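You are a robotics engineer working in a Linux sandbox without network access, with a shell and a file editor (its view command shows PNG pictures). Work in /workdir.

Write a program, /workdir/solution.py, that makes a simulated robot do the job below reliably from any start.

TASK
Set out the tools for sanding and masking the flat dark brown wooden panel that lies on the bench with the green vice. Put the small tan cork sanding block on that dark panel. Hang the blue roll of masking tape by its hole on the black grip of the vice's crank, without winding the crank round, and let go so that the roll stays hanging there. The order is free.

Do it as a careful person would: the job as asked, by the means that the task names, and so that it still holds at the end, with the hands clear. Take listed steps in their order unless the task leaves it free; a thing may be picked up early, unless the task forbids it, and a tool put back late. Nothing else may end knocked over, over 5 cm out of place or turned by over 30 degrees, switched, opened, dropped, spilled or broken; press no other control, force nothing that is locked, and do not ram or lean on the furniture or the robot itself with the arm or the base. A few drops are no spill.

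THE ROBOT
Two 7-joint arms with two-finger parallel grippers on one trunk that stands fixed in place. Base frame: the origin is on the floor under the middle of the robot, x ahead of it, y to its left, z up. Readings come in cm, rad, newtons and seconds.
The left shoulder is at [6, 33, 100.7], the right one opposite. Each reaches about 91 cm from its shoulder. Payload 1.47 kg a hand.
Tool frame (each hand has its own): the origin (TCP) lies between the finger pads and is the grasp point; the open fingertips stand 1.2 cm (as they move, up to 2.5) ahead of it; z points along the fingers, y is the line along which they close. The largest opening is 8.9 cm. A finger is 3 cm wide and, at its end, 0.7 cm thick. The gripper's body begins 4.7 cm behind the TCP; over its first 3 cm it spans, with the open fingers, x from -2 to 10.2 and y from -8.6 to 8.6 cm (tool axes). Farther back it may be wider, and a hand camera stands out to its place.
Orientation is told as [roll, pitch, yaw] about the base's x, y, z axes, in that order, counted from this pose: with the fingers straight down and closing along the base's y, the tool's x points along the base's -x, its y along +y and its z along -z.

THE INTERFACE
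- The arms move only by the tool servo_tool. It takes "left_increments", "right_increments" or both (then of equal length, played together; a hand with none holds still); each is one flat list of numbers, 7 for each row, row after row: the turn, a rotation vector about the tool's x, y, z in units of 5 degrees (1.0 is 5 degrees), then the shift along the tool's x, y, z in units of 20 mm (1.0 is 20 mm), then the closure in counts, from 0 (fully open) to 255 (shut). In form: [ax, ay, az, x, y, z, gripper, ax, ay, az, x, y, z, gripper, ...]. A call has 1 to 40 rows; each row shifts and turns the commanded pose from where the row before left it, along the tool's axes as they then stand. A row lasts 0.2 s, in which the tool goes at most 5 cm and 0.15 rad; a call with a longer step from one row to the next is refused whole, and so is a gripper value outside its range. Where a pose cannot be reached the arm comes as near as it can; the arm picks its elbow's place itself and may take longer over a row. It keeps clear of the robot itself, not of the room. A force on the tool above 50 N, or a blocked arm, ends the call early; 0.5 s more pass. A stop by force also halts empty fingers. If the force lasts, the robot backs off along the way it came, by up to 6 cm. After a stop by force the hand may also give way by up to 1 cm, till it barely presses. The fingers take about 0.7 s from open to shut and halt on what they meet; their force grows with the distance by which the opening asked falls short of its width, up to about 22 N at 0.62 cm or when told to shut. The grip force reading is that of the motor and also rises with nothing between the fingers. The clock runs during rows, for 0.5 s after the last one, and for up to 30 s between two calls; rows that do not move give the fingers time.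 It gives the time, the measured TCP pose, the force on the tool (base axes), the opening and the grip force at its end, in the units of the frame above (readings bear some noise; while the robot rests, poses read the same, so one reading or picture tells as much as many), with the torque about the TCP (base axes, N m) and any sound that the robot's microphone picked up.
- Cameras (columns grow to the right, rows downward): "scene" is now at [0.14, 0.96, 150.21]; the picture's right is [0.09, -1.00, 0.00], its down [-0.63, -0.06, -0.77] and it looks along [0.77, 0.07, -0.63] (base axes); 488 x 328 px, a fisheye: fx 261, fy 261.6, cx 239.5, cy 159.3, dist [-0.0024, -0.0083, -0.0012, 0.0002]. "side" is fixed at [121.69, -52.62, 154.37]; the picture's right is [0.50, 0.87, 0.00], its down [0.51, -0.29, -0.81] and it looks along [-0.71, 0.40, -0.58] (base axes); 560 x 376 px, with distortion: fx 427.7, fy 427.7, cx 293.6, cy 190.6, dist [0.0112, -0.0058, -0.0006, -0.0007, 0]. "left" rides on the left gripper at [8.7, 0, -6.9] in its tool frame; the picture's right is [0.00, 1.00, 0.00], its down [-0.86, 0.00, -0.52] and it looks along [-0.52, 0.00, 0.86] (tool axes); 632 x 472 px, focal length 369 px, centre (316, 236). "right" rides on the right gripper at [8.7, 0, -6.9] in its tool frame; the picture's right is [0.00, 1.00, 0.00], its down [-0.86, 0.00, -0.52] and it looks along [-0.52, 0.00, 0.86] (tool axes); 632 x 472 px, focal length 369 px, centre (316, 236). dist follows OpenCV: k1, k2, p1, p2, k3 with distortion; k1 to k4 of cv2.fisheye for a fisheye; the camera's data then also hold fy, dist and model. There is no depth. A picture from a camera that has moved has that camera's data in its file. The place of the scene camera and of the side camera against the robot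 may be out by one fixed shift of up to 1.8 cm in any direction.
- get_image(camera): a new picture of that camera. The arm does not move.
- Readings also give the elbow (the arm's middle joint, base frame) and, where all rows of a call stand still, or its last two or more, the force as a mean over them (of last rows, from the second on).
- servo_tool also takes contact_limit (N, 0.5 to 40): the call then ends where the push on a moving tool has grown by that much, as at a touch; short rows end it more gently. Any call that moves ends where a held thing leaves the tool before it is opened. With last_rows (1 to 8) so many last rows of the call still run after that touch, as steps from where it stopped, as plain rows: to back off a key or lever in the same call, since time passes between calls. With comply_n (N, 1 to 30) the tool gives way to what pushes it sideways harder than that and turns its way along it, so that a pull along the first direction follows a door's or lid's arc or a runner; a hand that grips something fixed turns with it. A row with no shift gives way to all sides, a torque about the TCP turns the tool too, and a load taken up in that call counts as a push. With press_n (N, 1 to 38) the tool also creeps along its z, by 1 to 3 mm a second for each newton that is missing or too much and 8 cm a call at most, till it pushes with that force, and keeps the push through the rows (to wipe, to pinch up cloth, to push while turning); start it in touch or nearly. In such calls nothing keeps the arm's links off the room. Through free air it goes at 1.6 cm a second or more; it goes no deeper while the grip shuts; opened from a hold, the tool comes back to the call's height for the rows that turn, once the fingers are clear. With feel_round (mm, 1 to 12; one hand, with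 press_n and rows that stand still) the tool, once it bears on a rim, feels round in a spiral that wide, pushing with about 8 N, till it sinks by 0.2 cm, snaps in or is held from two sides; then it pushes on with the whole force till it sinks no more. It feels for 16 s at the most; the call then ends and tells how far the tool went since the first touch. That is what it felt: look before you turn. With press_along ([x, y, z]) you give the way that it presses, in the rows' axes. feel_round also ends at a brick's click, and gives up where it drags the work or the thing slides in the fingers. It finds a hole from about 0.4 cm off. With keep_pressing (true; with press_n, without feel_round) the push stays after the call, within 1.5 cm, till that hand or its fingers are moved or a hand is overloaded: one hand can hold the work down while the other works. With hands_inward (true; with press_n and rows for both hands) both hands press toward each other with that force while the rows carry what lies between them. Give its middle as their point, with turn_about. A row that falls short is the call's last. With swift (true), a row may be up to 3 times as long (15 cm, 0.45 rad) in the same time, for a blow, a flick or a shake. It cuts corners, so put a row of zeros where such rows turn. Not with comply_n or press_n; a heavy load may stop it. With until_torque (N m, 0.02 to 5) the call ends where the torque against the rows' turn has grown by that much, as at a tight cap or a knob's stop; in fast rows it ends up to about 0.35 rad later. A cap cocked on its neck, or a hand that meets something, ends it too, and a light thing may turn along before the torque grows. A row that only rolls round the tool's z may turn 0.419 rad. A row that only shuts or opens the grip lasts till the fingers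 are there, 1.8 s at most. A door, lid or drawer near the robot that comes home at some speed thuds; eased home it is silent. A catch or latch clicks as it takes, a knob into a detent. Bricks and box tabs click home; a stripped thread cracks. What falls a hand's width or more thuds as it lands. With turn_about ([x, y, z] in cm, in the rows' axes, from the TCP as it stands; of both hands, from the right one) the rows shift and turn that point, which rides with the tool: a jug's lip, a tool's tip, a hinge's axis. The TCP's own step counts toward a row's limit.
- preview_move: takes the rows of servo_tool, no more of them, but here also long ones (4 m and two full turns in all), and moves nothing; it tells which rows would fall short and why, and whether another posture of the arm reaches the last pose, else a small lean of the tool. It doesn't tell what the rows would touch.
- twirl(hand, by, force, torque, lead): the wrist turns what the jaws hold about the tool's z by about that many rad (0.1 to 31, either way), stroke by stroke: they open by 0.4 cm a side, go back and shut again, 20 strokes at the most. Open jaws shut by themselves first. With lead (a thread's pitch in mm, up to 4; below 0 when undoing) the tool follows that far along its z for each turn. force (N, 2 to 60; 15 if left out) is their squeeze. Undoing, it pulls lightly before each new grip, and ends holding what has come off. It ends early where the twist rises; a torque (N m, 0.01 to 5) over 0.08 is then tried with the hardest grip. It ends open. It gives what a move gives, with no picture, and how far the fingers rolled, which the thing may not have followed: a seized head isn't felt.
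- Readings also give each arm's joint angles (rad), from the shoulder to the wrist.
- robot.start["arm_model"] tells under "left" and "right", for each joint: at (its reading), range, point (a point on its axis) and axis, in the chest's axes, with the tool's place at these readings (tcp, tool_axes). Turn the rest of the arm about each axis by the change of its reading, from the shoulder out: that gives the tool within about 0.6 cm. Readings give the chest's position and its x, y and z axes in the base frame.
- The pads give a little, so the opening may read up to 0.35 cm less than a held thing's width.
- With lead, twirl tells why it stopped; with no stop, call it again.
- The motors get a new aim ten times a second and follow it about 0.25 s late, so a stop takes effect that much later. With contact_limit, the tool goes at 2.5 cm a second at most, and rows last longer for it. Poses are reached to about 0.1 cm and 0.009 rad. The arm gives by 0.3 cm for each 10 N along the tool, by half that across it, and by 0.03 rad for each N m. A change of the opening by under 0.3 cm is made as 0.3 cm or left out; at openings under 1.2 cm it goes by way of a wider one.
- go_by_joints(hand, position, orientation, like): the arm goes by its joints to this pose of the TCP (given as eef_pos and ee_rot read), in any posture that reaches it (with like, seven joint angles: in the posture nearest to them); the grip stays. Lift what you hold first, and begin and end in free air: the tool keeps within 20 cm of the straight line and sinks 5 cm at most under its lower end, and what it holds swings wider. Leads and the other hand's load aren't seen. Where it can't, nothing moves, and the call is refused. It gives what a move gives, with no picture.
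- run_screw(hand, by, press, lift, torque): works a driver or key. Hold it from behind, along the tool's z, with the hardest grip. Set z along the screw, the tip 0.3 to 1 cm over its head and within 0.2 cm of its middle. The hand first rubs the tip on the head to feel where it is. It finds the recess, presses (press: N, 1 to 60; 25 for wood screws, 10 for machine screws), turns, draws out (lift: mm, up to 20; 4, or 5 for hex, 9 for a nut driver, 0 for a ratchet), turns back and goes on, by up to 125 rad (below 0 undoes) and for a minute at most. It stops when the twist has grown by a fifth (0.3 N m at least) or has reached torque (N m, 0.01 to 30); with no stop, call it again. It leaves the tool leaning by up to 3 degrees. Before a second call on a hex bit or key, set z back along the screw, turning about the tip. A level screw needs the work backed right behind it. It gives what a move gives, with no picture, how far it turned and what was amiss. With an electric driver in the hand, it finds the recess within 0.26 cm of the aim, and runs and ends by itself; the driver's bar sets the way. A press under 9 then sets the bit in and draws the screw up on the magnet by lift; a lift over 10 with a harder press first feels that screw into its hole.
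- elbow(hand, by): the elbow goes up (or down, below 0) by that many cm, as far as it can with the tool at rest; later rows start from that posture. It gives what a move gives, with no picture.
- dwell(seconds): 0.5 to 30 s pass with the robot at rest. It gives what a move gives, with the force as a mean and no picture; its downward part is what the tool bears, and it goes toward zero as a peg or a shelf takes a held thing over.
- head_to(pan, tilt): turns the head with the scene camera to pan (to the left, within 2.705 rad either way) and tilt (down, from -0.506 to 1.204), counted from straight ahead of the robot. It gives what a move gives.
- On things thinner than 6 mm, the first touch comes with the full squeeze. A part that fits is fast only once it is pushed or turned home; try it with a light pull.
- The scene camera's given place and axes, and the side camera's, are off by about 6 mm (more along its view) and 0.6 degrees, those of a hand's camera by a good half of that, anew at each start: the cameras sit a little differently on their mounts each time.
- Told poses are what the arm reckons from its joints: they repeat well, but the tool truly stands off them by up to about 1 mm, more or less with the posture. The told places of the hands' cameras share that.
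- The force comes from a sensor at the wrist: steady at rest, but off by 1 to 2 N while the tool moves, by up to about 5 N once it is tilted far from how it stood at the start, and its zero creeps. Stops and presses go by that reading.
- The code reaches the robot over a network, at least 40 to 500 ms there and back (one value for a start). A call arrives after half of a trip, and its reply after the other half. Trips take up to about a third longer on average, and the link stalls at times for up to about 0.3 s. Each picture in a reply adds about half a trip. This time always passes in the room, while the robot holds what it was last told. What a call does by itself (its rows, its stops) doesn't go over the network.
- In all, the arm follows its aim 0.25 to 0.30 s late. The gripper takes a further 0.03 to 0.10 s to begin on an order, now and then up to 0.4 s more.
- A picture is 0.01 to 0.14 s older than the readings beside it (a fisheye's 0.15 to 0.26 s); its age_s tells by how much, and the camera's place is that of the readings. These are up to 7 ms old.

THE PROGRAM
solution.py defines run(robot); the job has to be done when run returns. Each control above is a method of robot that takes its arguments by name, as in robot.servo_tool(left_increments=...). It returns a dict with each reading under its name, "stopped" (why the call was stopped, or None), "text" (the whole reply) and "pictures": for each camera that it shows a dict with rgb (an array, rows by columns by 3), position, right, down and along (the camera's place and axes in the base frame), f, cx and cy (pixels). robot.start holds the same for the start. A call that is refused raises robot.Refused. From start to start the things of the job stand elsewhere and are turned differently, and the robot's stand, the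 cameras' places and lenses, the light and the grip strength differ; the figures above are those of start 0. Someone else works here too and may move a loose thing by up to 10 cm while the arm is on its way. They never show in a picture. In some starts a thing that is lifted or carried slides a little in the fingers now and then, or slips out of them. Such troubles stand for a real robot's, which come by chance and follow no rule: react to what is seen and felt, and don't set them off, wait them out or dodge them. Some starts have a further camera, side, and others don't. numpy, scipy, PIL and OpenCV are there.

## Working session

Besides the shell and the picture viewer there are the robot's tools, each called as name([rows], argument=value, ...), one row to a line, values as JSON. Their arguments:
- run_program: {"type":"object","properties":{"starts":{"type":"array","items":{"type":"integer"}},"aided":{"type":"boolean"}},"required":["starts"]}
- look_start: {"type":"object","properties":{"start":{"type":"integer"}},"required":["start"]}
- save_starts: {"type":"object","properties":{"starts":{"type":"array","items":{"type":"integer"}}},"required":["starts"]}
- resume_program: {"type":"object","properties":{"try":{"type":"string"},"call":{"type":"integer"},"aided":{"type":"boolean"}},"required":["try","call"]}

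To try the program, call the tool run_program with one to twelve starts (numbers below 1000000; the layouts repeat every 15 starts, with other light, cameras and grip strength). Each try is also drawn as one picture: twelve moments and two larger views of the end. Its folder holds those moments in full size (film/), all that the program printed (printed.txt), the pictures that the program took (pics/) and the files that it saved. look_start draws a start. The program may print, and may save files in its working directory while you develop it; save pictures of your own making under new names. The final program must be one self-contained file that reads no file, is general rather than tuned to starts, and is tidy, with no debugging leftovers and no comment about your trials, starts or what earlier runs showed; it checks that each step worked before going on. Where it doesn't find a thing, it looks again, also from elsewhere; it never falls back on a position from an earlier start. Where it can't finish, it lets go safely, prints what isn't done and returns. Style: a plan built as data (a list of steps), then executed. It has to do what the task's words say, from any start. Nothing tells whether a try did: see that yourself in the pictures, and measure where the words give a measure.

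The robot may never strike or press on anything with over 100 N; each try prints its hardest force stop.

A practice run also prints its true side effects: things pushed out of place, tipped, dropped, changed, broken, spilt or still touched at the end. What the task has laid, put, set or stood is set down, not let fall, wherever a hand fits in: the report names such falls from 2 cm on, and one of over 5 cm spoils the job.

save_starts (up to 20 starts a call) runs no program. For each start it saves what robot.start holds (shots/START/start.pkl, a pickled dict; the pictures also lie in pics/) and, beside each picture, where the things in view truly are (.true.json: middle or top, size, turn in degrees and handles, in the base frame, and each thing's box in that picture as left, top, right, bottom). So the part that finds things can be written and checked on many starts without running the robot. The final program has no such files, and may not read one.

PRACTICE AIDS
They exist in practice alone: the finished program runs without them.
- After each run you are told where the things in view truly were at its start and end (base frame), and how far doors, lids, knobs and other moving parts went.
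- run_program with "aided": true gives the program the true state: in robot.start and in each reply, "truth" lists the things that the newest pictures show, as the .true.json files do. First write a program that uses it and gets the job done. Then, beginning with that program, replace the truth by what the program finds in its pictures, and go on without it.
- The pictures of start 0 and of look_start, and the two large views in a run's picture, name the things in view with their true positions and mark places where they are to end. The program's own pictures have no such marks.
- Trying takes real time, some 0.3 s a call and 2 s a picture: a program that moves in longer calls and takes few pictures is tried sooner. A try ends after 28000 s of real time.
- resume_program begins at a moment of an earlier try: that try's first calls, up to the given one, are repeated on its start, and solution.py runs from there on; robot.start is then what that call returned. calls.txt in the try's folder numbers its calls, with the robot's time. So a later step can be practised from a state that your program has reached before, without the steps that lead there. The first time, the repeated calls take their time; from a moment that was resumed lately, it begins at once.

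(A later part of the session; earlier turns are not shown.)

```bash
cd /workdir && cat p0_head.py p1_vision.py
```

```text
"""Put the cork sanding block on the dark panel and hang the roll of masking tape on the grip of the vice's crank.

Lengths are in cm and angles in rad, in the robot's base frame.  The job is the list PLAN at the end of this file.
"""
from collections import namedtuple
from contextlib import suppress
from itertools import product

import cv2
import numpy as np
from scipy.spatial.transform import Rotation

# The workshop's things.  The vice is measured from the middle of its crank's grip.
BENCH_Z = 88.0
BLOCK_SIZE = np.array([11.0, 6.2, 3.4])
PANEL_SIZE = np.array([26.0, 16.0, 1.8])
ROLL_RADIUS, ROLL_CORE, ROLL_HOLE, ROLL_WIDTH = 5.4, 4.0, 3.75, 2.5
GRIP_RADIUS, GRIP_LENGTH, GRIP_HEIGHT = 1.1, 7.0, 12.0
VICE_MIDDLE, VICE_SIZE = np.array([16.0, 0.0, -5.5]), np.array([19.0, 13.0, 13.0])
BENCH_EDGE = 7.0
BENCH_TINT = np.array([1.22, 1.0, 0.75])

# The robot's arms and hands.
REACH, FOLDED, WRIST_BACK, WRIST_OFFSET = 64.0, 18.0, 24.7, 7.6
TRUNK, TRUNK_RADIUS = np.array([-12.0, 0.0]), 17.5
OPEN = 8.88
CAMERA_PLACE = np.array([8.7, 0.0, -6.9])
CAMERA_ALONG = np.array([-0.515, 0.0, 0.857])
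STRAIGHT_DOWN = np.diag([-1.0, 1.0, -1.0])
UP = np.array([0.0, 0.0, 1.0])


class Trouble(Exception):
    """A step did not work."""


class FellShort(Trouble):
    """An arm did not get to its aim."""


class Missing(Trouble):
    """A thing shows nowhere within reach."""


# ---------------------------------------------------------------- geometry

class Pose(namedtuple("Pose", "p R")):
    """A place p and axes R (as columns)."""

    def points(self, local):
        return np.asarray(local) @ self.R.T + self.p

    def local(self, points):
        return (np.asarray(points) - self.p) @ self.R

    def times(self, other):
        return Pose(self.points(other.p), self.R @ other.R)

    def inverse(self):
        return Pose(-self.p @ self.R, self.R.T)

    def raised(self, by):
        return Pose(self.p + by * UP, self.R)

    def towards(self, other, share):
        return Pose(self.p + share * (other.p - self.p), self.R @ turn(share * turn_of(self.R.T @ other.R)))

    def gap(self, other):
        """The distance and the angle to another pose."""
        return np.linalg.norm(other.p - self.p), np.linalg.norm(turn_of(self.R.T @ other.R))

    @property
    def yaw(self):
        """The way that x heads when y is level and z is up."""
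        return yaw_of(self.R[:, 1]) - np.pi / 2


def turn(vector):
    return cv2.Rodrigues(np.asarray(vector, float))[0]


def turn_of(R):
    return Rotation.from_matrix(R).as_rotvec()


def heading(yaw):
    return np.array([np.cos(yaw), np.sin(yaw), 0.0])


def yaw_of(v):
    return np.arctan2(v[1], v[0])


def wrap(angle, period=2 * np.pi):
    return (angle + period / 2) % period - period / 2


def at_height(p, z):
    return np.array([p[0], p[1], z])


def level(p, yaw):
    return Pose(np.asarray(p, float), turn(yaw * UP))


def leaning(yaw, lean):
    """Tool axes with the camera on the side of yaw and the fingers raised that way from straight down by lean."""
    return turn(yaw * UP) @ turn([0, -lean, 0]) @ np.diag([1.0, -1.0, -1.0])


def yaw_and_lean(R):
    return yaw_of(R[:, 1]) + np.pi / 2, np.arctan2(R[2, 0], -R[2, 2])


def ramp(value, zero, one):
    return np.clip((value - zero) / (one - zero), 0, 1)


def corners(size):
    return np.array(list(product(*[(-s / 2, s / 2) for s in size])))


def circle(radius, z, count=40):
    a = np.linspace(0, 2 * np.pi, count, endpoint=False)
    return np.column_stack([radius * np.cos(a), radius * np.sin(a), np.full(count, z)])


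def cylinder(radius, length):
    return np.vstack([circle(radius, -length / 2), circle(radius, length / 2)])


def fingertip(opening):
    """How far the fingertips stand ahead of the TCP."""
    return np.interp(opening, [2.0, 4.0, 6.1, 7.5, OPEN], [2.5, 2.4, 2.05, 1.7, 1.2])


def finger_parts(opening):
    """The fingers' tips, pads and knuckles as convex sets of points in the tool frame."""
    pad, tip = opening / 2, fingertip(opening)
    knuckle = np.interp(opening, [2.0, OPEN], [5.9, 8.5])
    profiles = [(1.5, [(pad, tip), (pad + 0.65, tip), (pad, tip - 1.0), (pad + 0.65, tip - 1.0)]),
                (1.5, [(pad, tip - 1.0), (pad + 1.1, tip - 1.0), (pad, tip - 4.3), (pad + 1.3, tip - 4.3)]),
                (1.4, [(pad, tip - 4.3), (pad + 1.5, tip - 4.6), (min(pad, 2.0), -4.7), (pad + 1.5, -4.7)]),
                (0.7, [(pad + 1.3, tip - 4.3), (knuckle, tip - 6.7), (knuckle, tip - 7.9), (5.0, -8.0)])]
    return [np.array([(x, side * y, z) for x in (-half, half) for y, z in profile])
            for side in (-1, 1) for half, profile in profiles]


def balls(points, radius=0.0):
    points = np.reshape(points, (-1, 3))
    return np.column_stack([points, np.full(len(points), radius)])


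def hand_balls(*openings):
    """The fingers at these openings, the gripper's body, the camera and the wrist as balls in the tool frame."""
    return np.vstack([
        balls(np.unique(np.vstack([part for opening in openings for part in finger_parts(opening)]), axis=0)),
        balls(list(product((-3, 3), (-5, 0, 5), (-5, -9.5, -14))), 0.4),
        balls(list(product([-5.6], (-3, 0, 3), (-8, -11.7))), 0.4),
        balls(list(product((7, 10.8), (-1.5, 1.5), (-6, -10))), 0.4),
        balls([(0, 0, -18), (0, 0, -22.5), (0, 0, -27)], 4.8)])


# ---------------------------------------------------------------- seeing

Shape = namedtuple("Shape", "colour hulls hole", defaults=[None])
SHAPES = {
    "block": Shape("block", [np.vstack([corners(BLOCK_SIZE - [0.9, 0.9, 0]), corners(BLOCK_SIZE - [0.4, 0.4, 0.8])])]),
    "panel": Shape("walnut", [corners(PANEL_SIZE)]),
    "roll": Shape("blue", [cylinder(ROLL_RADIUS, ROLL_WIDTH)], circle(ROLL_CORE, ROLL_WIDTH / 2)),
    "grip": Shape("black", [cylinder(GRIP_RADIUS, GRIP_LENGTH)[:, [2, 0, 1]]]),
}
VICE = Shape("green", [corners(VICE_SIZE) + VICE_MIDDLE, corners([GRIP_LENGTH + 3.5, 2.4, 2.4]) + [1.75, 0, 0]])
OPEN_FINGERS = Shape("dark", [corners([3, 0.65, 4]) + [0, side * (OPEN + 0.65) / 2, fingertip(OPEN) - 2]
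                              for side in (-1, 1)])

Fit = namedtuple("Fit", "pose support seen")


class Grid:
    """Square cells on a level plane; rows run along x and columns along y."""

    def __init__(self, middle, half, cell):
        self.cell, self.origin = cell, np.asarray(middle[:2], float) - half
        steps = np.arange(int(2 * half / cell) + 1) * cell
        self.xy = np.stack(np.meshgrid(steps, steps, indexing="ij"), -1) + self.origin
        self.size = self.xy.shape[:2]

    def points(self, z):
        return np.dstack([self.xy, np.full(self.size, z)])

    def index(self, points):
        return (np.asarray(points)[..., :2] - self.origin) / self.cell


def convex_mask(size, outlines, grow=0):
    mask = np.zeros(size, np.uint8)
    for outline in outlines:
        cv2.fillConvexPoly(mask, cv2.convexHull(np.clip(outline, -5e3, 5e3).round().astype(np.int32)), 1)
    return cv2.dilate(mask, np.ones((2 * grow + 1,) * 2, np.uint8)) > 0


def tones(rgb, offset):
    """Brightness, redness and yellowness as logarithms; the offset keeps the ratios steady in the dark."""
    r, g, b = np.moveaxis(np.log(rgb + offset), -1, 0)
    return np.array([g, r - g, g - b])


def bench_samples(rgb):
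    """Some of a picture's lightest and warmest colours, which are those of the bench top."""
    colours = np.float32(cv2.blur(rgb, (3, 3))[::8, ::8]).reshape(-1, 3)
    light, red, yellow = tones(colours, 4)
    warm = (red > -0.03) & (red < 0.45) & (yellow > 0.03) & (yellow < 0.6)
    if warm.mean() < 0.05:
        return colours[:0]
    return colours[warm & (light + 2 * red > np.percentile((light + 2 * red)[warm], 95) - 0.3)]


class View:
    """A hand camera's picture, with maps (0 to 1) of where it is clear and where it shows each material."""

    BURNT_OUT = 248

    def __init__(self, picture, bench_colours):
        self.camera = Pose(np.array(picture["position"], float),
                           np.column_stack([picture["right"], picture["down"], picture["along"]]))
        self.focal, self.centre = picture["f"], np.array([picture["cx"], picture["cy"]])
        self.size = picture["rgb"].shape[:2]
        self.maps = {"clear": np.ones(self.size, np.float32)}
        if len(bench_colours) == 0:
            raise Trouble("the bench is not in view")
        sound = bench_colours[bench_colours[:, 0] < self.BURNT_OUT]
        usual = np.median(sound if len(sound) > 50 else bench_colours, 0)
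        rgb = cv2.GaussianBlur(picture["rgb"].astype(np.float32), (0, 0), 1.0)
        burnt = rgb[..., 0] > self.BURNT_OUT
        rgb[burnt, 0] = np.maximum(rgb[burnt, 0], rgb[burnt, 1] * usual[0] / usual[1])
        balance = np.float32(usual[1] * BENCH_TINT / usual)
        self.add_materials(rgb * balance, self.local_bench(rgb * balance, usual * balance))

    def local_bench(self, rgb, usual):
        """The colour that the bare bench has round each pixel, in the light that falls there."""
        small = cv2.resize(rgb, None, fx=1 / 8, fy=1 / 8, interpolation=cv2.INTER_AREA)
        light, red, yellow = tones(small, 60) - tones(usual, 60)[:, None, None]
        bare = (ramp(light, -0.7, -0.45) * ramp(np.abs(red + 0.005), 0.045, 0.025)
                * ramp(np.abs(yellow + 0.01), 0.055, 0.035) * ramp(yellow - 1.4 * red, -0.05, -0.03))
        weight = (bare * np.exp(4 * light))[..., None]
        spread = 0.6 * self.focal / max(self.camera.p[2] - BENCH_Z, 10)
        sums = cv2.GaussianBlur(np.dstack([weight * small + 0.01 * usual, weight + 0.01]), (0, 0), spread)
        return cv2.resize(np.float32(sums[..., :3] / sums[..., 3:]), rgb.shape[1::-1])

    def add_materials(self, rgb, bench):
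        """All tones are counted from the colour that the bench has in a shadow of the same depth."""
        depth, ruddy, tan = tones(rgb, 60) - tones(bench, 60)
        tan = tan - 0.18 * depth ** 2
        light, red, yellow = tones(rgb, 4) - tones(bench, 4)
        blue = ramp(-red - yellow, 0.55, 0.85) * ramp(-yellow, 0.35, 0.55)
        green = ramp(-red, 0.3, 0.5) * ramp(yellow, -0.25, -0.12)
        neutral = ramp(np.abs(red + 0.15), 0.3, 0.2) * ramp(np.abs(yellow + 0.2), 0.5, 0.35)
        shade = np.clip(-light, 0, 1.3)
        red, yellow = red - 0.12 * shade, yellow - 0.38 * shade ** 2
        warm = ramp(red, -0.12, -0.06)
        self.maps.update(
            blue=blue, green=green, dark=ramp(light, -0.45, -1.05),
            bright=np.maximum.reduce([blue, ramp(red, 0.35, 0.55), ramp(yellow, 0.5, 0.7)]),
            block=warm * ramp(tan - 0.2 * np.maximum(light + 0.15, 0), 0.015, 0.095),
            cork=(warm * ramp(tan, 0.035, 0.075) * ramp(tan, 0.3, 0.22) * ramp(red, 0.25, 0.15)
                  * ramp(light, 0.0, -0.12) * ramp(light, -1.5, -1.2)),
            walnut=(ramp(light, -0.25, -0.5) * ramp(tan - 1.4 * ruddy, -0.04, -0.1)
                    * ramp(red, -0.2, -0.1) * ramp(red, 0.5, 0.35)),
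            black=ramp(light, -0.7, -1.0) * np.maximum(neutral, ramp(light, -2.2, -2.6) * (1 - green)),
            other=np.maximum(ramp(np.abs(yellow + 0.015) - 0.15 * shade, 0.05, 0.09), ramp(np.abs(red), 0.05, 0.09)))

    def project(self, points):
        local = self.camera.local(points)
        return self.centre + self.focal * local[..., :2] / np.maximum(local[..., 2:], 1e-3)

    def covered_by(self, hulls, pose, grow):
        """The pixels behind these convex sets of points."""
        return convex_mask(self.size, [self.project(pose.points(hull)) for hull in hulls], grow)

    def read(self, name, pixels):
        image = self.maps[name] if isinstance(name, str) else np.float32(name)
        return cv2.remap(image, np.clip(pixels, -9, 9999).astype(np.float32), None, cv2.INTER_LINEAR)

    def sample(self, name, points):
        """A map's values where these points (rows by columns by 3) are seen; 0 outside the picture."""
        return self.read(name, self.project(points))

    def outline(self, shape, pose):
        """Points (in the shape's frame) on the border of its colour, and the outward direction in the picture."""
        loops = [(hull[cv2.convexHull(np.float32(self.project(pose.points(hull))), returnPoints=False)[:, 0]], 1)
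                 for hull in shape.hulls]
        if shape.hole is not None:
            loops.append((shape.hole * [1, 1, np.sign(pose.local(self.camera.p)[2])], -1))
        points, normals = [], []
        for loop, outward in loops:
            loop = np.vstack([loop, loop[:1]])
            way = np.r_[0, np.cumsum(np.linalg.norm(np.diff(loop, axis=0), axis=1))]
            here, ahead = (np.column_stack([np.interp((np.arange(72) + lead) * way[-1] / 72, way, c) for c in loop.T])
                           for lead in (0.5, 0.6))
            pixels = self.project(pose.points(here))
            normal = (self.project(pose.points(ahead)) - pixels)[:, ::-1] * [1, -1]
            normal /= np.linalg.norm(normal, axis=1, keepdims=True) + 1e-9
            points.append(here)
            normals.append(normal * outward * np.sign(np.sum(normal * (pixels - pixels.mean(0)))))
        return np.vstack(points), np.vstack(normals)

    def edges(self, shape, pose, span):
        """For each outline point: its normal, how far out the nearest border is, how sharp, and whether in sight."""
        points, normals = self.outline(shape, pose)
        scale = self.focal / np.linalg.norm(pose.p - self.camera.p)
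        reach, width = int(span * scale) + 2, int(np.clip(0.3 * scale, 2, 6))
        steps = np.arange(-reach - width, reach + width) + 0.5
        pixels = self.project(pose.points(points))[:, None] + steps[:, None] * normals[:, None]
        colour, clear = (np.cumsum(np.pad(self.read(name, pixels), ((0, 0), (1, 0))), 1) / width
                         for name in (shape.colour, "clear"))
        clear = clear[:, 2 * width:] - clear[:, :-2 * width] > 1.98
        drop = (2 * colour[:, width:-width] - colour[:, :-2 * width] - colour[:, 2 * width:]) * clear
        offsets = np.arange(-reach, reach + 1)
        best = np.argmax(drop * (1 - 0.3 * np.abs(offsets) / reach), 1)
        return points, normals / scale, offsets[best] / scale, drop[np.arange(len(best)), best], clear[:, reach]


def fit_outline(view, shape, guess, slack, spans=(1.5, 1.0, 0.6, 0.4, 0.3)):
    """Lays the shape's outline on the borders in the view, looking for them within ever smaller spans.

    slack tells how far the guess may be out: three shifts along and three turns about the shape's own axes.
    """
    slack, change = np.asarray(slack, float), np.zeros(6)

    def posed(by):
        return guess.times(Pose(by[:3] * slack[:3], turn(by[3:] * slack[3:])))

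    def across(by):
        return np.sum(view.project(posed(by).points(points)) * normals, 1)

    for span in spans:
        points, normals, offset, sharpness, in_sight = view.edges(shape, posed(change), span)
        target = across(change) + offset
        for _ in range(3):
            now = across(change)
            slope = np.column_stack([across(change + 1e-3 * e) - now for e in np.eye(6)]) / 1e-3
            weight = ramp(sharpness, 0.2, 0.6) / (1 + ((target - now) / (0.4 * span)) ** 2) / 0.3 ** 2
            change = change + np.linalg.solve(slope.T @ (slope * weight[:, None]) + np.eye(6),
                                              slope.T @ (weight * (target - now)) - change)
    agrees = in_sight & (sharpness > 0.3) & (np.abs(target - across(change)) < 0.3)
    return Fit(posed(change), agrees.sum() / max(in_sight.sum(), 1), in_sight.mean())


def best_matches(view, grid, z, pattern, half, yaws, count=3):
    """Searches the level plane z for a pattern: a list of (map, region, weight) for places x, y in its own frame."""
    spots = grid.points(z)
    clear = view.sample("clear", spots)
    local = Grid([0, 0], np.ceil(half / grid.cell) * grid.cell + 1e-6, grid.cell).xy
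    layers, scores = {}, []
    for yaw in yaws:
        score = 0
        for name, region, weight in pattern(local @ heading(yaw)[:2], local @ heading(yaw + np.pi / 2)[:2]):
            if name not in layers:
                layers[name] = view.sample(name, spots) * clear + 0.3 * (1 - clear)
            score = score + cv2.filter2D(layers[name], -1, np.float32(region * weight / region.sum()))
        scores.append(score)
    top, which = np.max(scores, 0), np.argmax(scores, 0)
    matches = []
    for _ in range(count):
        cell = np.unravel_index(np.argmax(top), top.shape)
        matches.append((top[cell], level(spots[cell], yaws[which[cell]])))
        top[np.linalg.norm(grid.xy - grid.xy[cell], axis=-1) < 4] = -1
    return matches


def slab_pattern(size, name, *covers):
    """A rectangle of one material, on which things of other materials may lie."""
    def pattern(x, y):
        out = np.maximum(np.abs(x) - size[0] / 2, np.abs(y) - size[1] / 2)
        border = (out > 0.4) & (out < 2.0)
        return [*((inside, out < -0.2, 1.0) for inside in (name, *covers)), (name, border, -1.0), ("black", border, -0.3)]
    return pattern


def roll_pattern(x, y):
    r = np.hypot(x, y)
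    return [("blue", (r > ROLL_CORE + 0.2) & (r < ROLL_RADIUS - 0.2), 1.0),
            ("blue", r < ROLL_HOLE - 0.5, -0.6), ("blue", (r > ROLL_RADIUS + 1) & (r < ROLL_RADIUS + 2.5), -0.6)]


def crank_pattern(x, y):
    """The black grip with the green jaws behind it."""
    def box(first, last, half_width):
        return (x > first) & (x < last) & (np.abs(y) < half_width)

    grip = box(-GRIP_LENGTH / 2, GRIP_LENGTH / 2, GRIP_RADIUS)
    return [("black", grip, 0.5), ("black", box(-5.5, 2.5, 3) & ~grip, -0.4),
            ("green", box(7.5, 10, 5), 0.3), ("green", box(18.5, 21, 4), 0.2), ("green", box(-8, 0, 8) & ~grip, -0.3)]


Lying = namedtuple("Lying", "pattern half height yaws merit")
LYING = {
    "panel": Lying(slab_pattern(PANEL_SIZE, "walnut", "cork"), 18, PANEL_SIZE[2], np.arange(30) * np.pi / 30, 1.5),
    "block": Lying(slab_pattern(BLOCK_SIZE, "cork"), 9, BLOCK_SIZE[2], np.arange(18) * np.pi / 18, 1.4),
    "roll": Lying(roll_pattern, 8, ROLL_WIDTH, [0.0], 1.2),
}


def fit_lying(view, name, guess, least_support):
    """The fit of a thing that lies flat near the guess, or None if too little of its outline shows there."""
    fit = fit_outline(view, SHAPES[name], guess, [2, 2, 0, 0, 0, 0.2 * (len(LYING[name].yaws) > 1)])
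    return fit if fit.seen > 0.45 and fit.support > least_support else None


def find_lying(view, name, near, within, floor):
    """The pose of a thing that lies flat at the height floor, or None."""
    pattern, half, height, yaws, merit = LYING[name]
    grid = Grid(near, within + half, 0.4 if within < 30 else 0.6)
    best = None
    for score, top in best_matches(view, grid, floor + height, pattern, half, yaws):
        fit = fit_lying(view, name, top.raised(-height / 2), 0.55) if score > 0.35 else None
        if fit is not None and score + fit.support > merit:
            best, merit = fit.pose, score + fit.support
    return best


def find_vice(view):
    """Roughly where the grip is, judging by the largest green thing in view, or None."""
    grid = Grid(view.camera.p, 60, 1.0)
    green = cv2.GaussianBlur(view.sample("green", grid.points(BENCH_Z + GRIP_HEIGHT / 2)), (0, 0), 5)
    cell = np.unravel_index(np.argmax(green), green.shape)
    if green[cell] < 0.3:
        return None
    yaw = yaw_of(grid.xy[cell])
    return level(at_height(grid.xy[cell], BENCH_Z + GRIP_HEIGHT) - VICE_MIDDLE[0] * heading(yaw), yaw)


def find_grip(view, rough):
    """The pose of the crank's grip, with x towards the vice, or None."""
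    yaws = rough.yaw + np.radians(np.arange(-60, 61, 4))
    fits = [fit_outline(view, SHAPES["grip"], pose, [1, 1, 0, 0, 0, 0.1], (0.8, 0.6, 0.4, 0.3))
            for score, pose in best_matches(view, Grid(rough.p, 40, 0.4), rough.p[2], crank_pattern, 22, yaws)
            if score > 0.45]
    return next((fit.pose for fit in fits if fit.seen > 0.95 and fit.support > 0.6), None)
```

```bash
cd /workdir && cat p2_arm.py p8_faults.py p9_debug.py; cat o.sh showlog.py evlog.py
```

```text
# ---------------------------------------------------------------- moving

class Arm:
    """One arm with its gripper and its camera."""

    def __init__(self, robot, side):
        self.robot, self.side, self.reading = robot, side, robot.start
        chest = Pose(np.array(robot.start["chest position"]), np.array(robot.start["chest axes"]).T)
        self.shoulder = chest.points(robot.start["arm_model"][side]["point"][1])
        self.outward = 1 if side == "left" else -1
        self.closure = 0.0
        self.bench_colours = np.zeros((0, 3))
        self.camera_errors = []

    @property
    def pose(self):
        axes = Rotation.from_euler("xyz", self.reading[self.side + "_ee_rot"]).as_matrix() @ STRAIGHT_DOWN
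        return Pose(np.array(self.reading[self.side + "_eef_pos"]), axes)

    @property
    def opening(self):
        return self.reading[self.side + "_width"]

    @property
    def rest(self):
        """A pose high up and out of the other arm's way."""
        yaw = 0.55 * self.outward
        return Pose(at_height(self.shoulder + 36 * heading(yaw), BENCH_Z + 40), leaning(yaw, 0.3))

    def bearing(self, place):
        return yaw_of(place - self.shoulder)

    def wrist(self, places, fingers):
        """The wrist's middle for places of the TCP and directions of the fingers."""
        back = places - WRIST_BACK * fingers
        inward = self.shoulder - back
        inward = inward - np.sum(inward * fingers, -1, keepdims=True) * fingers
        return back + WRIST_OFFSET * inward / np.linalg.norm(inward, axis=-1, keepdims=True)

    def stretch(self, hand):
        return np.linalg.norm(self.wrist(hand.p, hand.R[..., 2]) - self.shoulder, axis=-1)

    def within_reach(self, hand):
        """The pose, drawn level towards the shoulder as far as need be."""
        places = hand.p - np.arange(0, 30, 0.25)[:, None] * heading(self.bearing(hand.p))
        return Pose(places[np.argmax(self.stretch(Pose(places, hand.R)) <= REACH)], hand.R)

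    def viewpoint(self, target, distance, yaw=None, lean=0.65):
        """The pose nearest to this lean from which the camera looks at the target."""
        for lean in np.arange(lean, 1.3, 0.05):
            axes = leaning(self.bearing(target) if yaw is None else yaw, lean)
            hand = Pose(target - axes @ (distance * CAMERA_ALONG + CAMERA_PLACE), axes)
            if self.stretch(hand) < REACH - 2:
                break
        return self.within_reach(hand)

    def rows(self, path, speed):
        """Rows for servo_tool that ease along a path of poses."""
        path = [self.pose, *path]
        gaps = np.array([a.gap(b) for a, b in zip(path, path[1:])])
        way = np.r_[0, np.cumsum(np.max(gaps / [3.0, 0.1], 1) + 1e-6)]
        time = np.linspace(0, 1, int(1.4 * way[-1] / speed) + 3)
        marks = np.interp((0.3 * time + 0.7 * time ** 2 * (3 - 2 * time)) * way[-1], way, np.arange(len(path)))
        legs = np.minimum(marks.astype(int), len(path) - 2)
        stops = [path[leg].towards(path[leg + 1], mark - leg) for leg, mark in zip(legs, marks)]
        steps = [a.inverse().times(b) for a, b in zip(stops, stops[1:])]
        return np.array([[*np.degrees(turn_of(step.R)) / 5, *step.p / 2, self.closure] for step in steps])

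    def servo(self, rows, **options):
        for part in np.array_split(rows, -(-len(rows) // 40)):
            self.reading = self.robot.servo_tool(**{self.side + "_increments": part.ravel().tolist()}, **options)
            if self.reading["stopped"]:
                break

    def move(self, *path, speed=1.0, touch=None):
        """Moves through these poses.  With touch (N) it tells whether a contact ended the move."""
        self.servo(self.rows(path, speed), **({"contact_limit": touch} if touch else {}))
        if self.reading["stopped"]:
            if touch and "force" in self.reading["stopped"]:
                return True
            raise Trouble(self.reading["stopped"])
        distance, angle = self.pose.gap(path[-1])
        if distance > 0.8 or angle > 0.06:
            raise FellShort(f"the {self.side} arm fell short of its aim")
        return False

    def feel(self, goal, touch, expected=0.0, speed=1.0):
        """Moves towards the goal until something is felt, and tells how far from it that was (None if nothing was).

        The force reading is unsteady on the move, so a touch farther out than expected counts only when it recurs.
        """
        short = np.inf
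        for _ in range(6):
            if not self.move(goal, speed=speed, touch=touch):
                return None
            before, short = short, self.pose.gap(goal)[0]
            if short < expected or before - short < 0.3:
                break
            speed = 0.15
        return short

    def swing(self, hand):
        """Goes by the joints to a pose in free air, with the elbow up.  Tells whether the robot found a way."""
        posture = [-self.outward * self.bearing(hand.p), 0.0, 0.0, 1.5, 0.0, 1.0, 0.0]
        orientation = Rotation.from_matrix(hand.R @ STRAIGHT_DOWN).as_euler("xyz")
        try:
            self.reading = self.robot.go_by_joints(hand=self.side, position=hand.p.tolist(),
                                                   orientation=orientation.tolist(), like=[float(q) for q in posture])
        except self.robot.Refused:
            return False
        if self.reading["stopped"]:
            raise Trouble(self.reading["stopped"])
        return True

    def raise_elbow(self):
        with suppress(self.robot.Refused):
            self.reading = self.robot.elbow(hand=self.side, by=20)

    def grip(self, opening):
        """Drives the fingers to this opening and returns the one that they reach."""
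        self.closure = float(np.interp(opening, [0, 1.89, 3.68, 5.4, 7.2, OPEN], [255, 200, 150, 100, 50, 0]))
        self.servo([[0.0] * 6 + [self.closure]])
        return self.opening

    def look(self):
        """A new view.  Where the open fingers show well, they tell how the camera truly sits on the hand."""
        picture, hand = self.robot.get_image(camera=self.side)["pictures"][self.side], self.pose
        if hand.p[2] > BENCH_Z + 20:
            self.bench_colours = np.vstack([self.bench_colours, bench_samples(picture["rgb"])])
        view = View(picture, self.bench_colours)
        if self.opening > OPEN - 0.1:
            fit = fit_outline(view, OPEN_FINGERS, hand, [0.5, 0.5, 0.5, 0, 0, 0], (1.0, 0.6, 0.3, 0.15, 0.1))
            if fit.support > 0.72:
                self.camera_errors.append(hand.local(fit.pose.p))
        if self.camera_errors:
            view.camera = Pose(view.camera.p - hand.R @ np.median(self.camera_errors, 0), view.camera.R)
        view.maps["clear"][view.covered_by(finger_parts(self.opening), hand, 10 if self.camera_errors else 20)] = 0
        return view


class BenchMap:
    """How high the things on the bench stand, judged by their colour and their width as seen from above."""

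    KINDS = [("other", 4.5, 1.5), ("dark", 18.0, 8.5), ("bright", 7.5, 8.5)]
    UNSEEN = 7.6

    def __init__(self):
        self.grid = Grid([45, -25], 90, 0.5)
        self.heights = np.full(self.grid.size, self.UNSEEN)

    def add(self, view, things):
        """Enters what the view shows beside these known things.  An upright thing shows at its foot and at its top."""
        clear, known = view.maps["clear"] > 0.5, np.zeros(view.size, bool)
        for name, pose in things.items():
            if name == "grip":
                clear &= ~view.covered_by(VICE.hulls, pose, 4)
            else:
                known |= view.covered_by(SHAPES[name].hulls, pose, 5)
        feet, heights = self.grid.points(BENCH_Z), np.zeros(self.grid.size)
        something = (np.maximum.reduce([view.maps[colour] for colour, _, _ in self.KINDS]) > 0.5) & ~known
        hollow = np.ones((int(7 * view.focal / (view.camera.p[2] - BENCH_Z)) | 1,) * 2, np.uint8)
        for colour, height, width in self.KINDS:
            filled = cv2.morphologyEx(np.uint8((view.maps[colour] > 0.5) & something & clear), cv2.MORPH_CLOSE, hollow)
            free = ~((filled > 0) & something) & clear
            taken = np.maximum(view.sample(free, feet), view.sample(free, feet + height * UP)) < 0.5
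            heights[self.wider(~self.wider(~self.wider(taken, 1.0), 2.0), width)] = height
        steep = np.linalg.norm(self.grid.xy - view.camera.p[:2], axis=-1) < view.camera.p[2] - BENCH_Z
        seen = steep & (cv2.erode(view.sample(clear, feet), np.ones((5, 5), np.uint8)) > 0.99)
        self.heights[seen] = heights[seen]

    def wider(self, cells, width):
        """Those of the cells that belong to a patch of at least this width."""
        kernel = np.ones((int(width / self.grid.cell) | 1,) * 2, np.uint8)
        return cv2.morphologyEx(np.uint8(cells), cv2.MORPH_OPEN, kernel) > 0

    def obstacles(self, things, floor):
        """All that stands higher than floor, with these known things."""
        heights = np.where(self.wider(self.heights > self.UNSEEN, 4.0), self.heights, np.minimum(self.heights, self.UNSEEN))
        if "grip" in things:
            heights[things["grip"].local(self.grid.points(BENCH_Z))[..., 0] < BENCH_EDGE] = 0
        for name, pose in things.items():
            for hull in (VICE if name == "grip" else SHAPES[name]).hulls:
                points = pose.points(hull)
                heights[convex_mask(self.grid.size, [self.grid.index(points)[:, ::-1]])] = points[:, 2].max() - BENCH_Z
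        return Obstacles(self.grid, BENCH_Z + heights, floor)


class Obstacles:
    """Upright obstacles: for each of their tops, a map of the level distance (below 0 inside)."""

    def __init__(self, grid, tops, floor):
        self.grid, self.layers = grid, []
        for top in np.unique(tops[tops > floor + 0.1]):
            outside, inside = (cv2.distanceTransform(np.uint8(mask), cv2.DIST_L2, 5)
                               for mask in (tops != top, tops == top))
            self.layers.append((top, (outside - inside - 0.5 * np.sign(outside - inside)) * grid.cell))

    def distance(self, points):
        row, column = np.moveaxis(np.clip(np.rint(self.grid.index(points)), 0, self.grid.size[0] - 1).astype(int), -1, 0)
        nearest = np.full(row.shape, 99.0)
        for top, beside in self.layers:
            a, b = beside[row, column], points[..., 2] - top
            nearest = np.minimum(nearest, np.hypot(np.maximum(a, 0), np.maximum(b, 0)) + np.minimum(np.maximum(a, b), 0))
        return nearest

    def room(self, arm, hands, body):
        """For stacked poses of the hand: the least gap that these balls and the arm leave, also to the robot itself."""
        points = hands.p[:, None] + body[:, :3] @ np.swapaxes(hands.R, 1, 2)
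        wrist = arm.wrist(hands.p, hands.R[..., 2])[:, None]
        forearm = wrist + np.array([[0], [0.15], [0.3]]) * (arm.shoulder + 15 * UP - wrist)
        return np.minimum.reduce([(self.distance(points) - body[:, 3]).min(1), self.distance(forearm).min(1) - 5.5,
                                  np.linalg.norm(wrist[:, 0, :2] - TRUNK, axis=1) - TRUNK_RADIUS,
                                  arm.stretch(hands) - FOLDED])


def stacked(poses):
    return Pose(np.array([pose.p for pose in poses]), np.array([pose.R for pose in poses]))


def route(arm, goal, body, obstacles, gap=2.0):
    """A low path to the goal that keeps this gap.

    The hand turns by way of facing away from the shoulder, and rather before it leans far, which spares the wrist.
    """
    start, shares, lifts = arm.pose, np.linspace(0, 1, 19), np.arange(0, 24, 1.5)
    (yaw0, lean0), (yaw1, lean1) = yaw_and_lean(start.R), yaw_and_lean(goal.R)
    bearing = arm.bearing((start.p + goal.p) / 2)
    yaw0, yaw1 = (bearing + wrap(arm.bearing(p) - bearing) + wrap(yaw - arm.bearing(p))
                  for yaw, p in ((yaw0, start.p), (yaw1, goal.p)))
    across, leans_far = np.cross(UP, goal.p - start.p), lean1 - lean0 > 0.7
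    gaps = np.full((len(shares), 1), gap)
    gaps[[0, 1, -2, -1], 0] = np.minimum(obstacles.room(arm, stacked([start, start, goal, goal]), body) - 0.1, gap)
    best, least = None, np.inf
    for bow, early, late in product((0, 0.12, -0.12, 0.25, -0.25, 0.4, -0.4), (1, 2), (1, 2.5)):
        cost = 4 * abs(bow) + 0.5 * ((early > 1) != leans_far) + 0.5 * ((late > 1) != leans_far)
        if cost >= least:
            continue
        line = [Pose(start.p + s * (goal.p - start.p) + bow * np.sin(np.pi * s) * across,
                     leaning(yaw1 + (1 - s) ** early * (yaw0 - yaw1), lean0 + s ** late * (lean1 - lean0)))
                for s in shares]
        hands = stacked([arm.within_reach(hand.raised(lift)) for hand in line for lift in lifts])
        fits = obstacles.room(arm, hands, body).reshape(len(line), -1) > gaps
        need = np.where(fits.any(1), lifts[fits.argmax(1)], lifts[-1])
        need = np.maximum.reduce([need, np.r_[need[1:], 0], np.r_[0, need[:-1]]])
        need = np.minimum(np.maximum.accumulate(need), np.maximum.accumulate(need[::-1])[::-1])
        if cost + need.mean() < least:
            best, least = [hand.raised(lift) for hand, lift in zip(line, need)], cost + need.mean()
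    return [*map(arm.within_reach, best), goal]


# ======== fault injection (development only)
import os as _os
_rng = np.random.default_rng()
_F = dict(block=2, roll=1, blind=0)
_travel = Job.travel
def _faulty_travel(job, goal):
    if job.held and _F[job.held] > 0 and ('lay_on' in _TAG[0] or 'carry' in _TAG[0]):
        _F[job.held] -= 1
        body = np.vstack([hand_balls(job.arm.opening), balls(job.hold.points(SHAPES[job.held].hulls[0]))])
        path = route(job.arm, goal, body, job.obstacles(-np.inf))
        P = np.array([h.times(job.hold).p for h in path])
        if job.held == 'block':
            out = np.max(np.abs(job.things['panel'].local(P)[:, :2]) - PANEL_SIZE[:2] / 2, 1)
            d = _rng.uniform(0.3, 3.5); k = int(np.argmin(np.abs(out - d)))
        else:
            ok = np.flatnonzero(job.things['grip'].local(P)[:, 0] > BENCH_EDGE + 6); k = int(_rng.choice(ok)) if len(ok) else 0
        job.arm.move(*path[:k + 1]); _say('FAULT drop', job.held, P[k])
        job.arm.grip(HANDLING[job.held].release); job.arm.grip(0)
        raise Trouble('FAULT drop')
    _travel(job, goal)
Job.travel = _faulty_travel
_mh = Job.measure_hold
def _faulty_hold(job):
    if _F['blind'] > 0 and ('lay_on' in _TAG[0] or 'carry' in _TAG[0]):
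        _F['blind'] -= 1; raise Trouble('FAULT blind')
    _mh(job)
Job.measure_hold = _faulty_hold


# ======== development harness
import pickle as _pk, builtins as _b, io as _io, time as _time, traceback as _tb
np.set_printoptions(precision=2, suppress=True, linewidth=200)
_LOG, _OUT, _TAG = [], _io.StringIO(), ['']
def _say(*a): _b.print(*a, file=_OUT)
def print(*a): _b.print(*a); _say('>>>', *a)
def _state(s):
    r, h = s.reading, s.side
    return f"t={r['clock']} {h[0]} p={s.pose.p} yl={np.array(yaw_and_lean(s.pose.R))} q={np.array(r[h+'_joint angles'])} F={r[h+'_ft_force']} w={s.opening} {(r['stopped'] or '')[:90]} {r.get('sound','') or ''}"
def _wrap(cls, name, show):
    f = getattr(cls, name)
    def g(s, *a, **k):
        out = None
        try:
            out = f(s, *a, **k); return out
        finally:
            try: show(s, out, *a, **k)
            except Exception as e: _say('dbg', repr(e))
    setattr(cls, name, g)
_wrap(Arm, 'move', lambda s, o, *p, **k: _say('  move', _state(s), 'err', s.pose.p - p[-1].p, 'top', round(max(q.p[2] for q in p), 1)))
_wrap(Arm, 'look', lambda s, o: _LOG[-1].update(reading={k: v for k, v in s.reading.items() if k.startswith(s.side + '_')}))
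_wrap(Arm, 'swing', lambda s, o, p: _say('  swing', o, _state(s)))
_wrap(Arm, 'raise_elbow', lambda s, o: _say('  elbow', _state(s)))
_wrap(Arm, 'grip', lambda s, o, w: _say('  grip', w, o))
_wrap(Job, 'measure_hold', lambda s, o: _say('  hold', s.hold.p, 'tilt', round(roll_tilt(s.hold), 2)))
_wrap(Job, 'survey', lambda s, o, *a, **k: _say('  survey', o, {n: (p.p, round(np.degrees(p.yaw))) for n, p in s.things.items()}))
_wrap(Job, 'best_grasp', lambda s, o, n, a: len(a) == 1 and (_say('  grasp', o[0].side, round(o[1].cost, 1), o[1].hand.p, np.array(yaw_and_lean(o[1].hand.R)), o[1].opening, o[1].hold.p),
      _LOG.append(dict(tag='map', heights=np.float16(s.map.heights), things={k: tuple(v) for k, v in s.things.items()}, hand=tuple(o[1].hand), opening=o[1].opening))))
_fit = fit_outline
def fit_outline(view, shape, guess, slack, *a):
    f = _fit(view, shape, guess, slack, *a)
    if shape is not OPEN_FINGERS: _say('      fit', shape.colour, f.pose.p, round(np.degrees(f.pose.yaw)), 'sup %.2f seen %.2f' % f[1:])
    return f
class _Robot:
    def __init__(s, robot): s._r = robot
    def __getattr__(s, n): return getattr(s._r, n)
    def get_image(s, camera):
        r = s._r.get_image(camera=camera); pic = dict(r['pictures'][camera]); pic['rgb'] = cv2.imencode('.png', pic['rgb'])[1]
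        T = r.get('truth') or []; T = T['things'] if isinstance(T, dict) else T
        _say('    look', len(_LOG), [(t['name'][:4], t['centre'], t['yaw'], t['tilt']) for t in T if t['name'] in ('cork sanding block', 'masking tape', 'walnut top panel')])
        _LOG.append(dict(tag=f'{len(_LOG)} {_TAG[0]}', pic=pic, side=camera, truth={t['name']: t for t in T}, reading={k: v for k, v in r.items() if k.startswith(camera + '_')}))
        return r
def _traced(action):
    def g(job, *a):
        _TAG[0] = action.__name__ + ' ' + ' '.join(a); _say('==', _TAG[0], round(_time.process_time(), 1)); return action(job, *a)
    return g
PLAN = [s._replace(action=_traced(s.action)) for s in PLAN]
_run = run
def run(robot):
    try: _run(_Robot(robot))
    except BaseException: _say(_tb.format_exc()); raise
    finally: _pk.dump(_LOG, open('log.pkl', 'wb')); open('out.txt', 'w').write(_OUT.getvalue().replace('array', '').replace('np.float64', ''))
grep -v '      fit' $1/out.txt | sed 's/stopped in //; s/  */ /g; s/(right hand): the force on the tool//' | cut -c1-${2:-210}
import pickle,sys,cv2
from mont import mont
def load(run):
    L=pickle.load(open(run+'/log.pkl','rb'))
    for l in L:
        if 'pic' in l: l['pic']['rgb']=cv2.imdecode(l['pic']['rgb'],1)
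    return L
def map_image(l):
    import core, numpy as np
    m=core.BenchMap(); m.heights=np.float64(l['heights']); T={k:core.Pose(*v) for k,v in l['things'].items()}
    im=np.zeros(m.grid.size+(3,),np.uint8)
    for h,c in((4.5,(0,160,0)),(7.5,(220,200,0)),(7.6,(70,70,70)),(18,(200,0,0))): im[np.abs(m.heights-h)<0.03]=c
    im=cv2.resize(im,None,fx=3,fy=3,interpolation=0)
    def px(P): return ((m.grid.index(P)[:,::-1]+.5)*3).astype(np.int32)
    for n,p in T.items():
        for h in (core.VICE if n=='grip' else core.SHAPES[n]).hulls: cv2.polylines(im,[cv2.convexHull(px(p.points(h)))],True,(255,255,255))
    for u in px(core.Pose(*l['hand']).points(core.hand_balls(l['opening'])[:,:3])): cv2.circle(im,tuple(map(int,u)),1,(255,0,255),-1)
    c=px(np.mean([p.p for p in T.values()],0)[None])[0]
    return np.ascontiguousarray(im[max(c[1]-240,0):c[1]+240,max(c[0]-320,0):c[0]+320][::-1,::-1])
if __name__=='__main__':
    ims,tags=[],[]
    for a in sys.argv[1:]:
        run,_,idx=a.partition(':'); L=load('runs/'+run)
        for i,l in enumerate(L):
            if (not idx) or str(i) in idx.split(',') or any(w.isalpha() and w in l['tag'] for w in idx.split(',')):
                ims.append(l['pic']['rgb'] if 'pic' in l else map_image(l)); tags.append(run[9:]+' '+l['tag'])
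    n=len(ims); c=3 if n<=6 else 4 if n<=12 else 6; w=1900//c
    cv2.imwrite('v/a.png',mont(ims,c,w,int(w*.747),tags)[...,::-1])
import sys,glob,pickle,numpy as np,core
from core import *
from showlog import load
np.set_printoptions(precision=2,suppress=True,linewidth=200)
class R:
    start=pickle.load(open('shots/0/start.pkl','rb'))
    def get_image(s,camera): return {'pictures':{camera:s.pic}}
def fake(l):
    p=l['pic']; C=np.column_stack([p['right'],p['down'],p['along']]); L=np.column_stack([[0,1,0],[-.857,0,-.515],[-.515,0,.857]])
    H=C@L.T; u,_,vt=np.linalg.svd(H); H=u@vt; h=l['side']
    return {h+'_eef_pos':np.array(p['position'])-H@CAMERA_PLACE,h+'_ee_rot':Rotation.from_matrix(H@STRAIGHT_DOWN).as_euler('xyz'),h+'_width':OPEN}
def views(run,tags=None):
    r=R(); arms={s:Arm(r,s) for s in('left','right')}
    for i,l in enumerate(load(run)):
        if 'pic' not in l: continue
        a=arms[l['side']]; a.reading=l['reading'] or fake(l); r.pic=l['pic']
        v=a.look()
        if tags is None or any(t in l['tag'] for t in tags): yield i,l,a,v
TN={'block':'cork sanding block','panel':'walnut top panel','roll':'masking tape'}
if __name__=='__main__':
  rows=[]
  for run in sys.argv[1:]:
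    for i,l,a,v in views(run,('locate','measure_grip','check_on','choose')):
        for name,(pattern,half,height,yaws,_) in LYING.items():
            t=l['truth'].get(TN[name]); c=np.array(t['centre']) if t else np.array([999,999,0.])
            floor=BENCH_Z+(1.8 if name=='block' and abs(c[2]-91.5)<.3 else 0)
            ax=v.camera.R[:,2]; near=v.camera.p+ax*(BENCH_Z-v.camera.p[2])/ax[2]
            for k,(score,top) in enumerate(best_matches(v,Grid(near,45+half,0.6),floor+height,pattern,half,yaws)):
                if score>0.3:
                    f=fit_outline(v,SHAPES[name],top.raised(-height/2),[2,2,0,0,0,0.2*(len(yaws)>1)])
                    d=np.linalg.norm(f.pose.p[:2]-c[:2])
                    rows.append((name,'true' if d<1.3 else 'near' if d<12 else 'false',score,f.support,f.seen,run[5:],i,np.linalg.norm(f.pose.p[:2]-v.camera.p[:2])/(v.camera.p[2]-88),d))
  pickle.dump(rows,open('v/rows.pkl','wb'))
  for name in LYING:
    for kind in('true','near','false'):
        S=[r for r in rows if r[:2]==(name,kind) and r[4]>0.45]
        S.sort(key=lambda r:(r[2]+r[3])*(1 if kind=='true' else -1))
        print(name,kind,len(S))
        for r in S[:8]: print('    sc %.2f sup %.2f seen %.2f %s %d slope %.2f d %.1f'%r[2:])
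```

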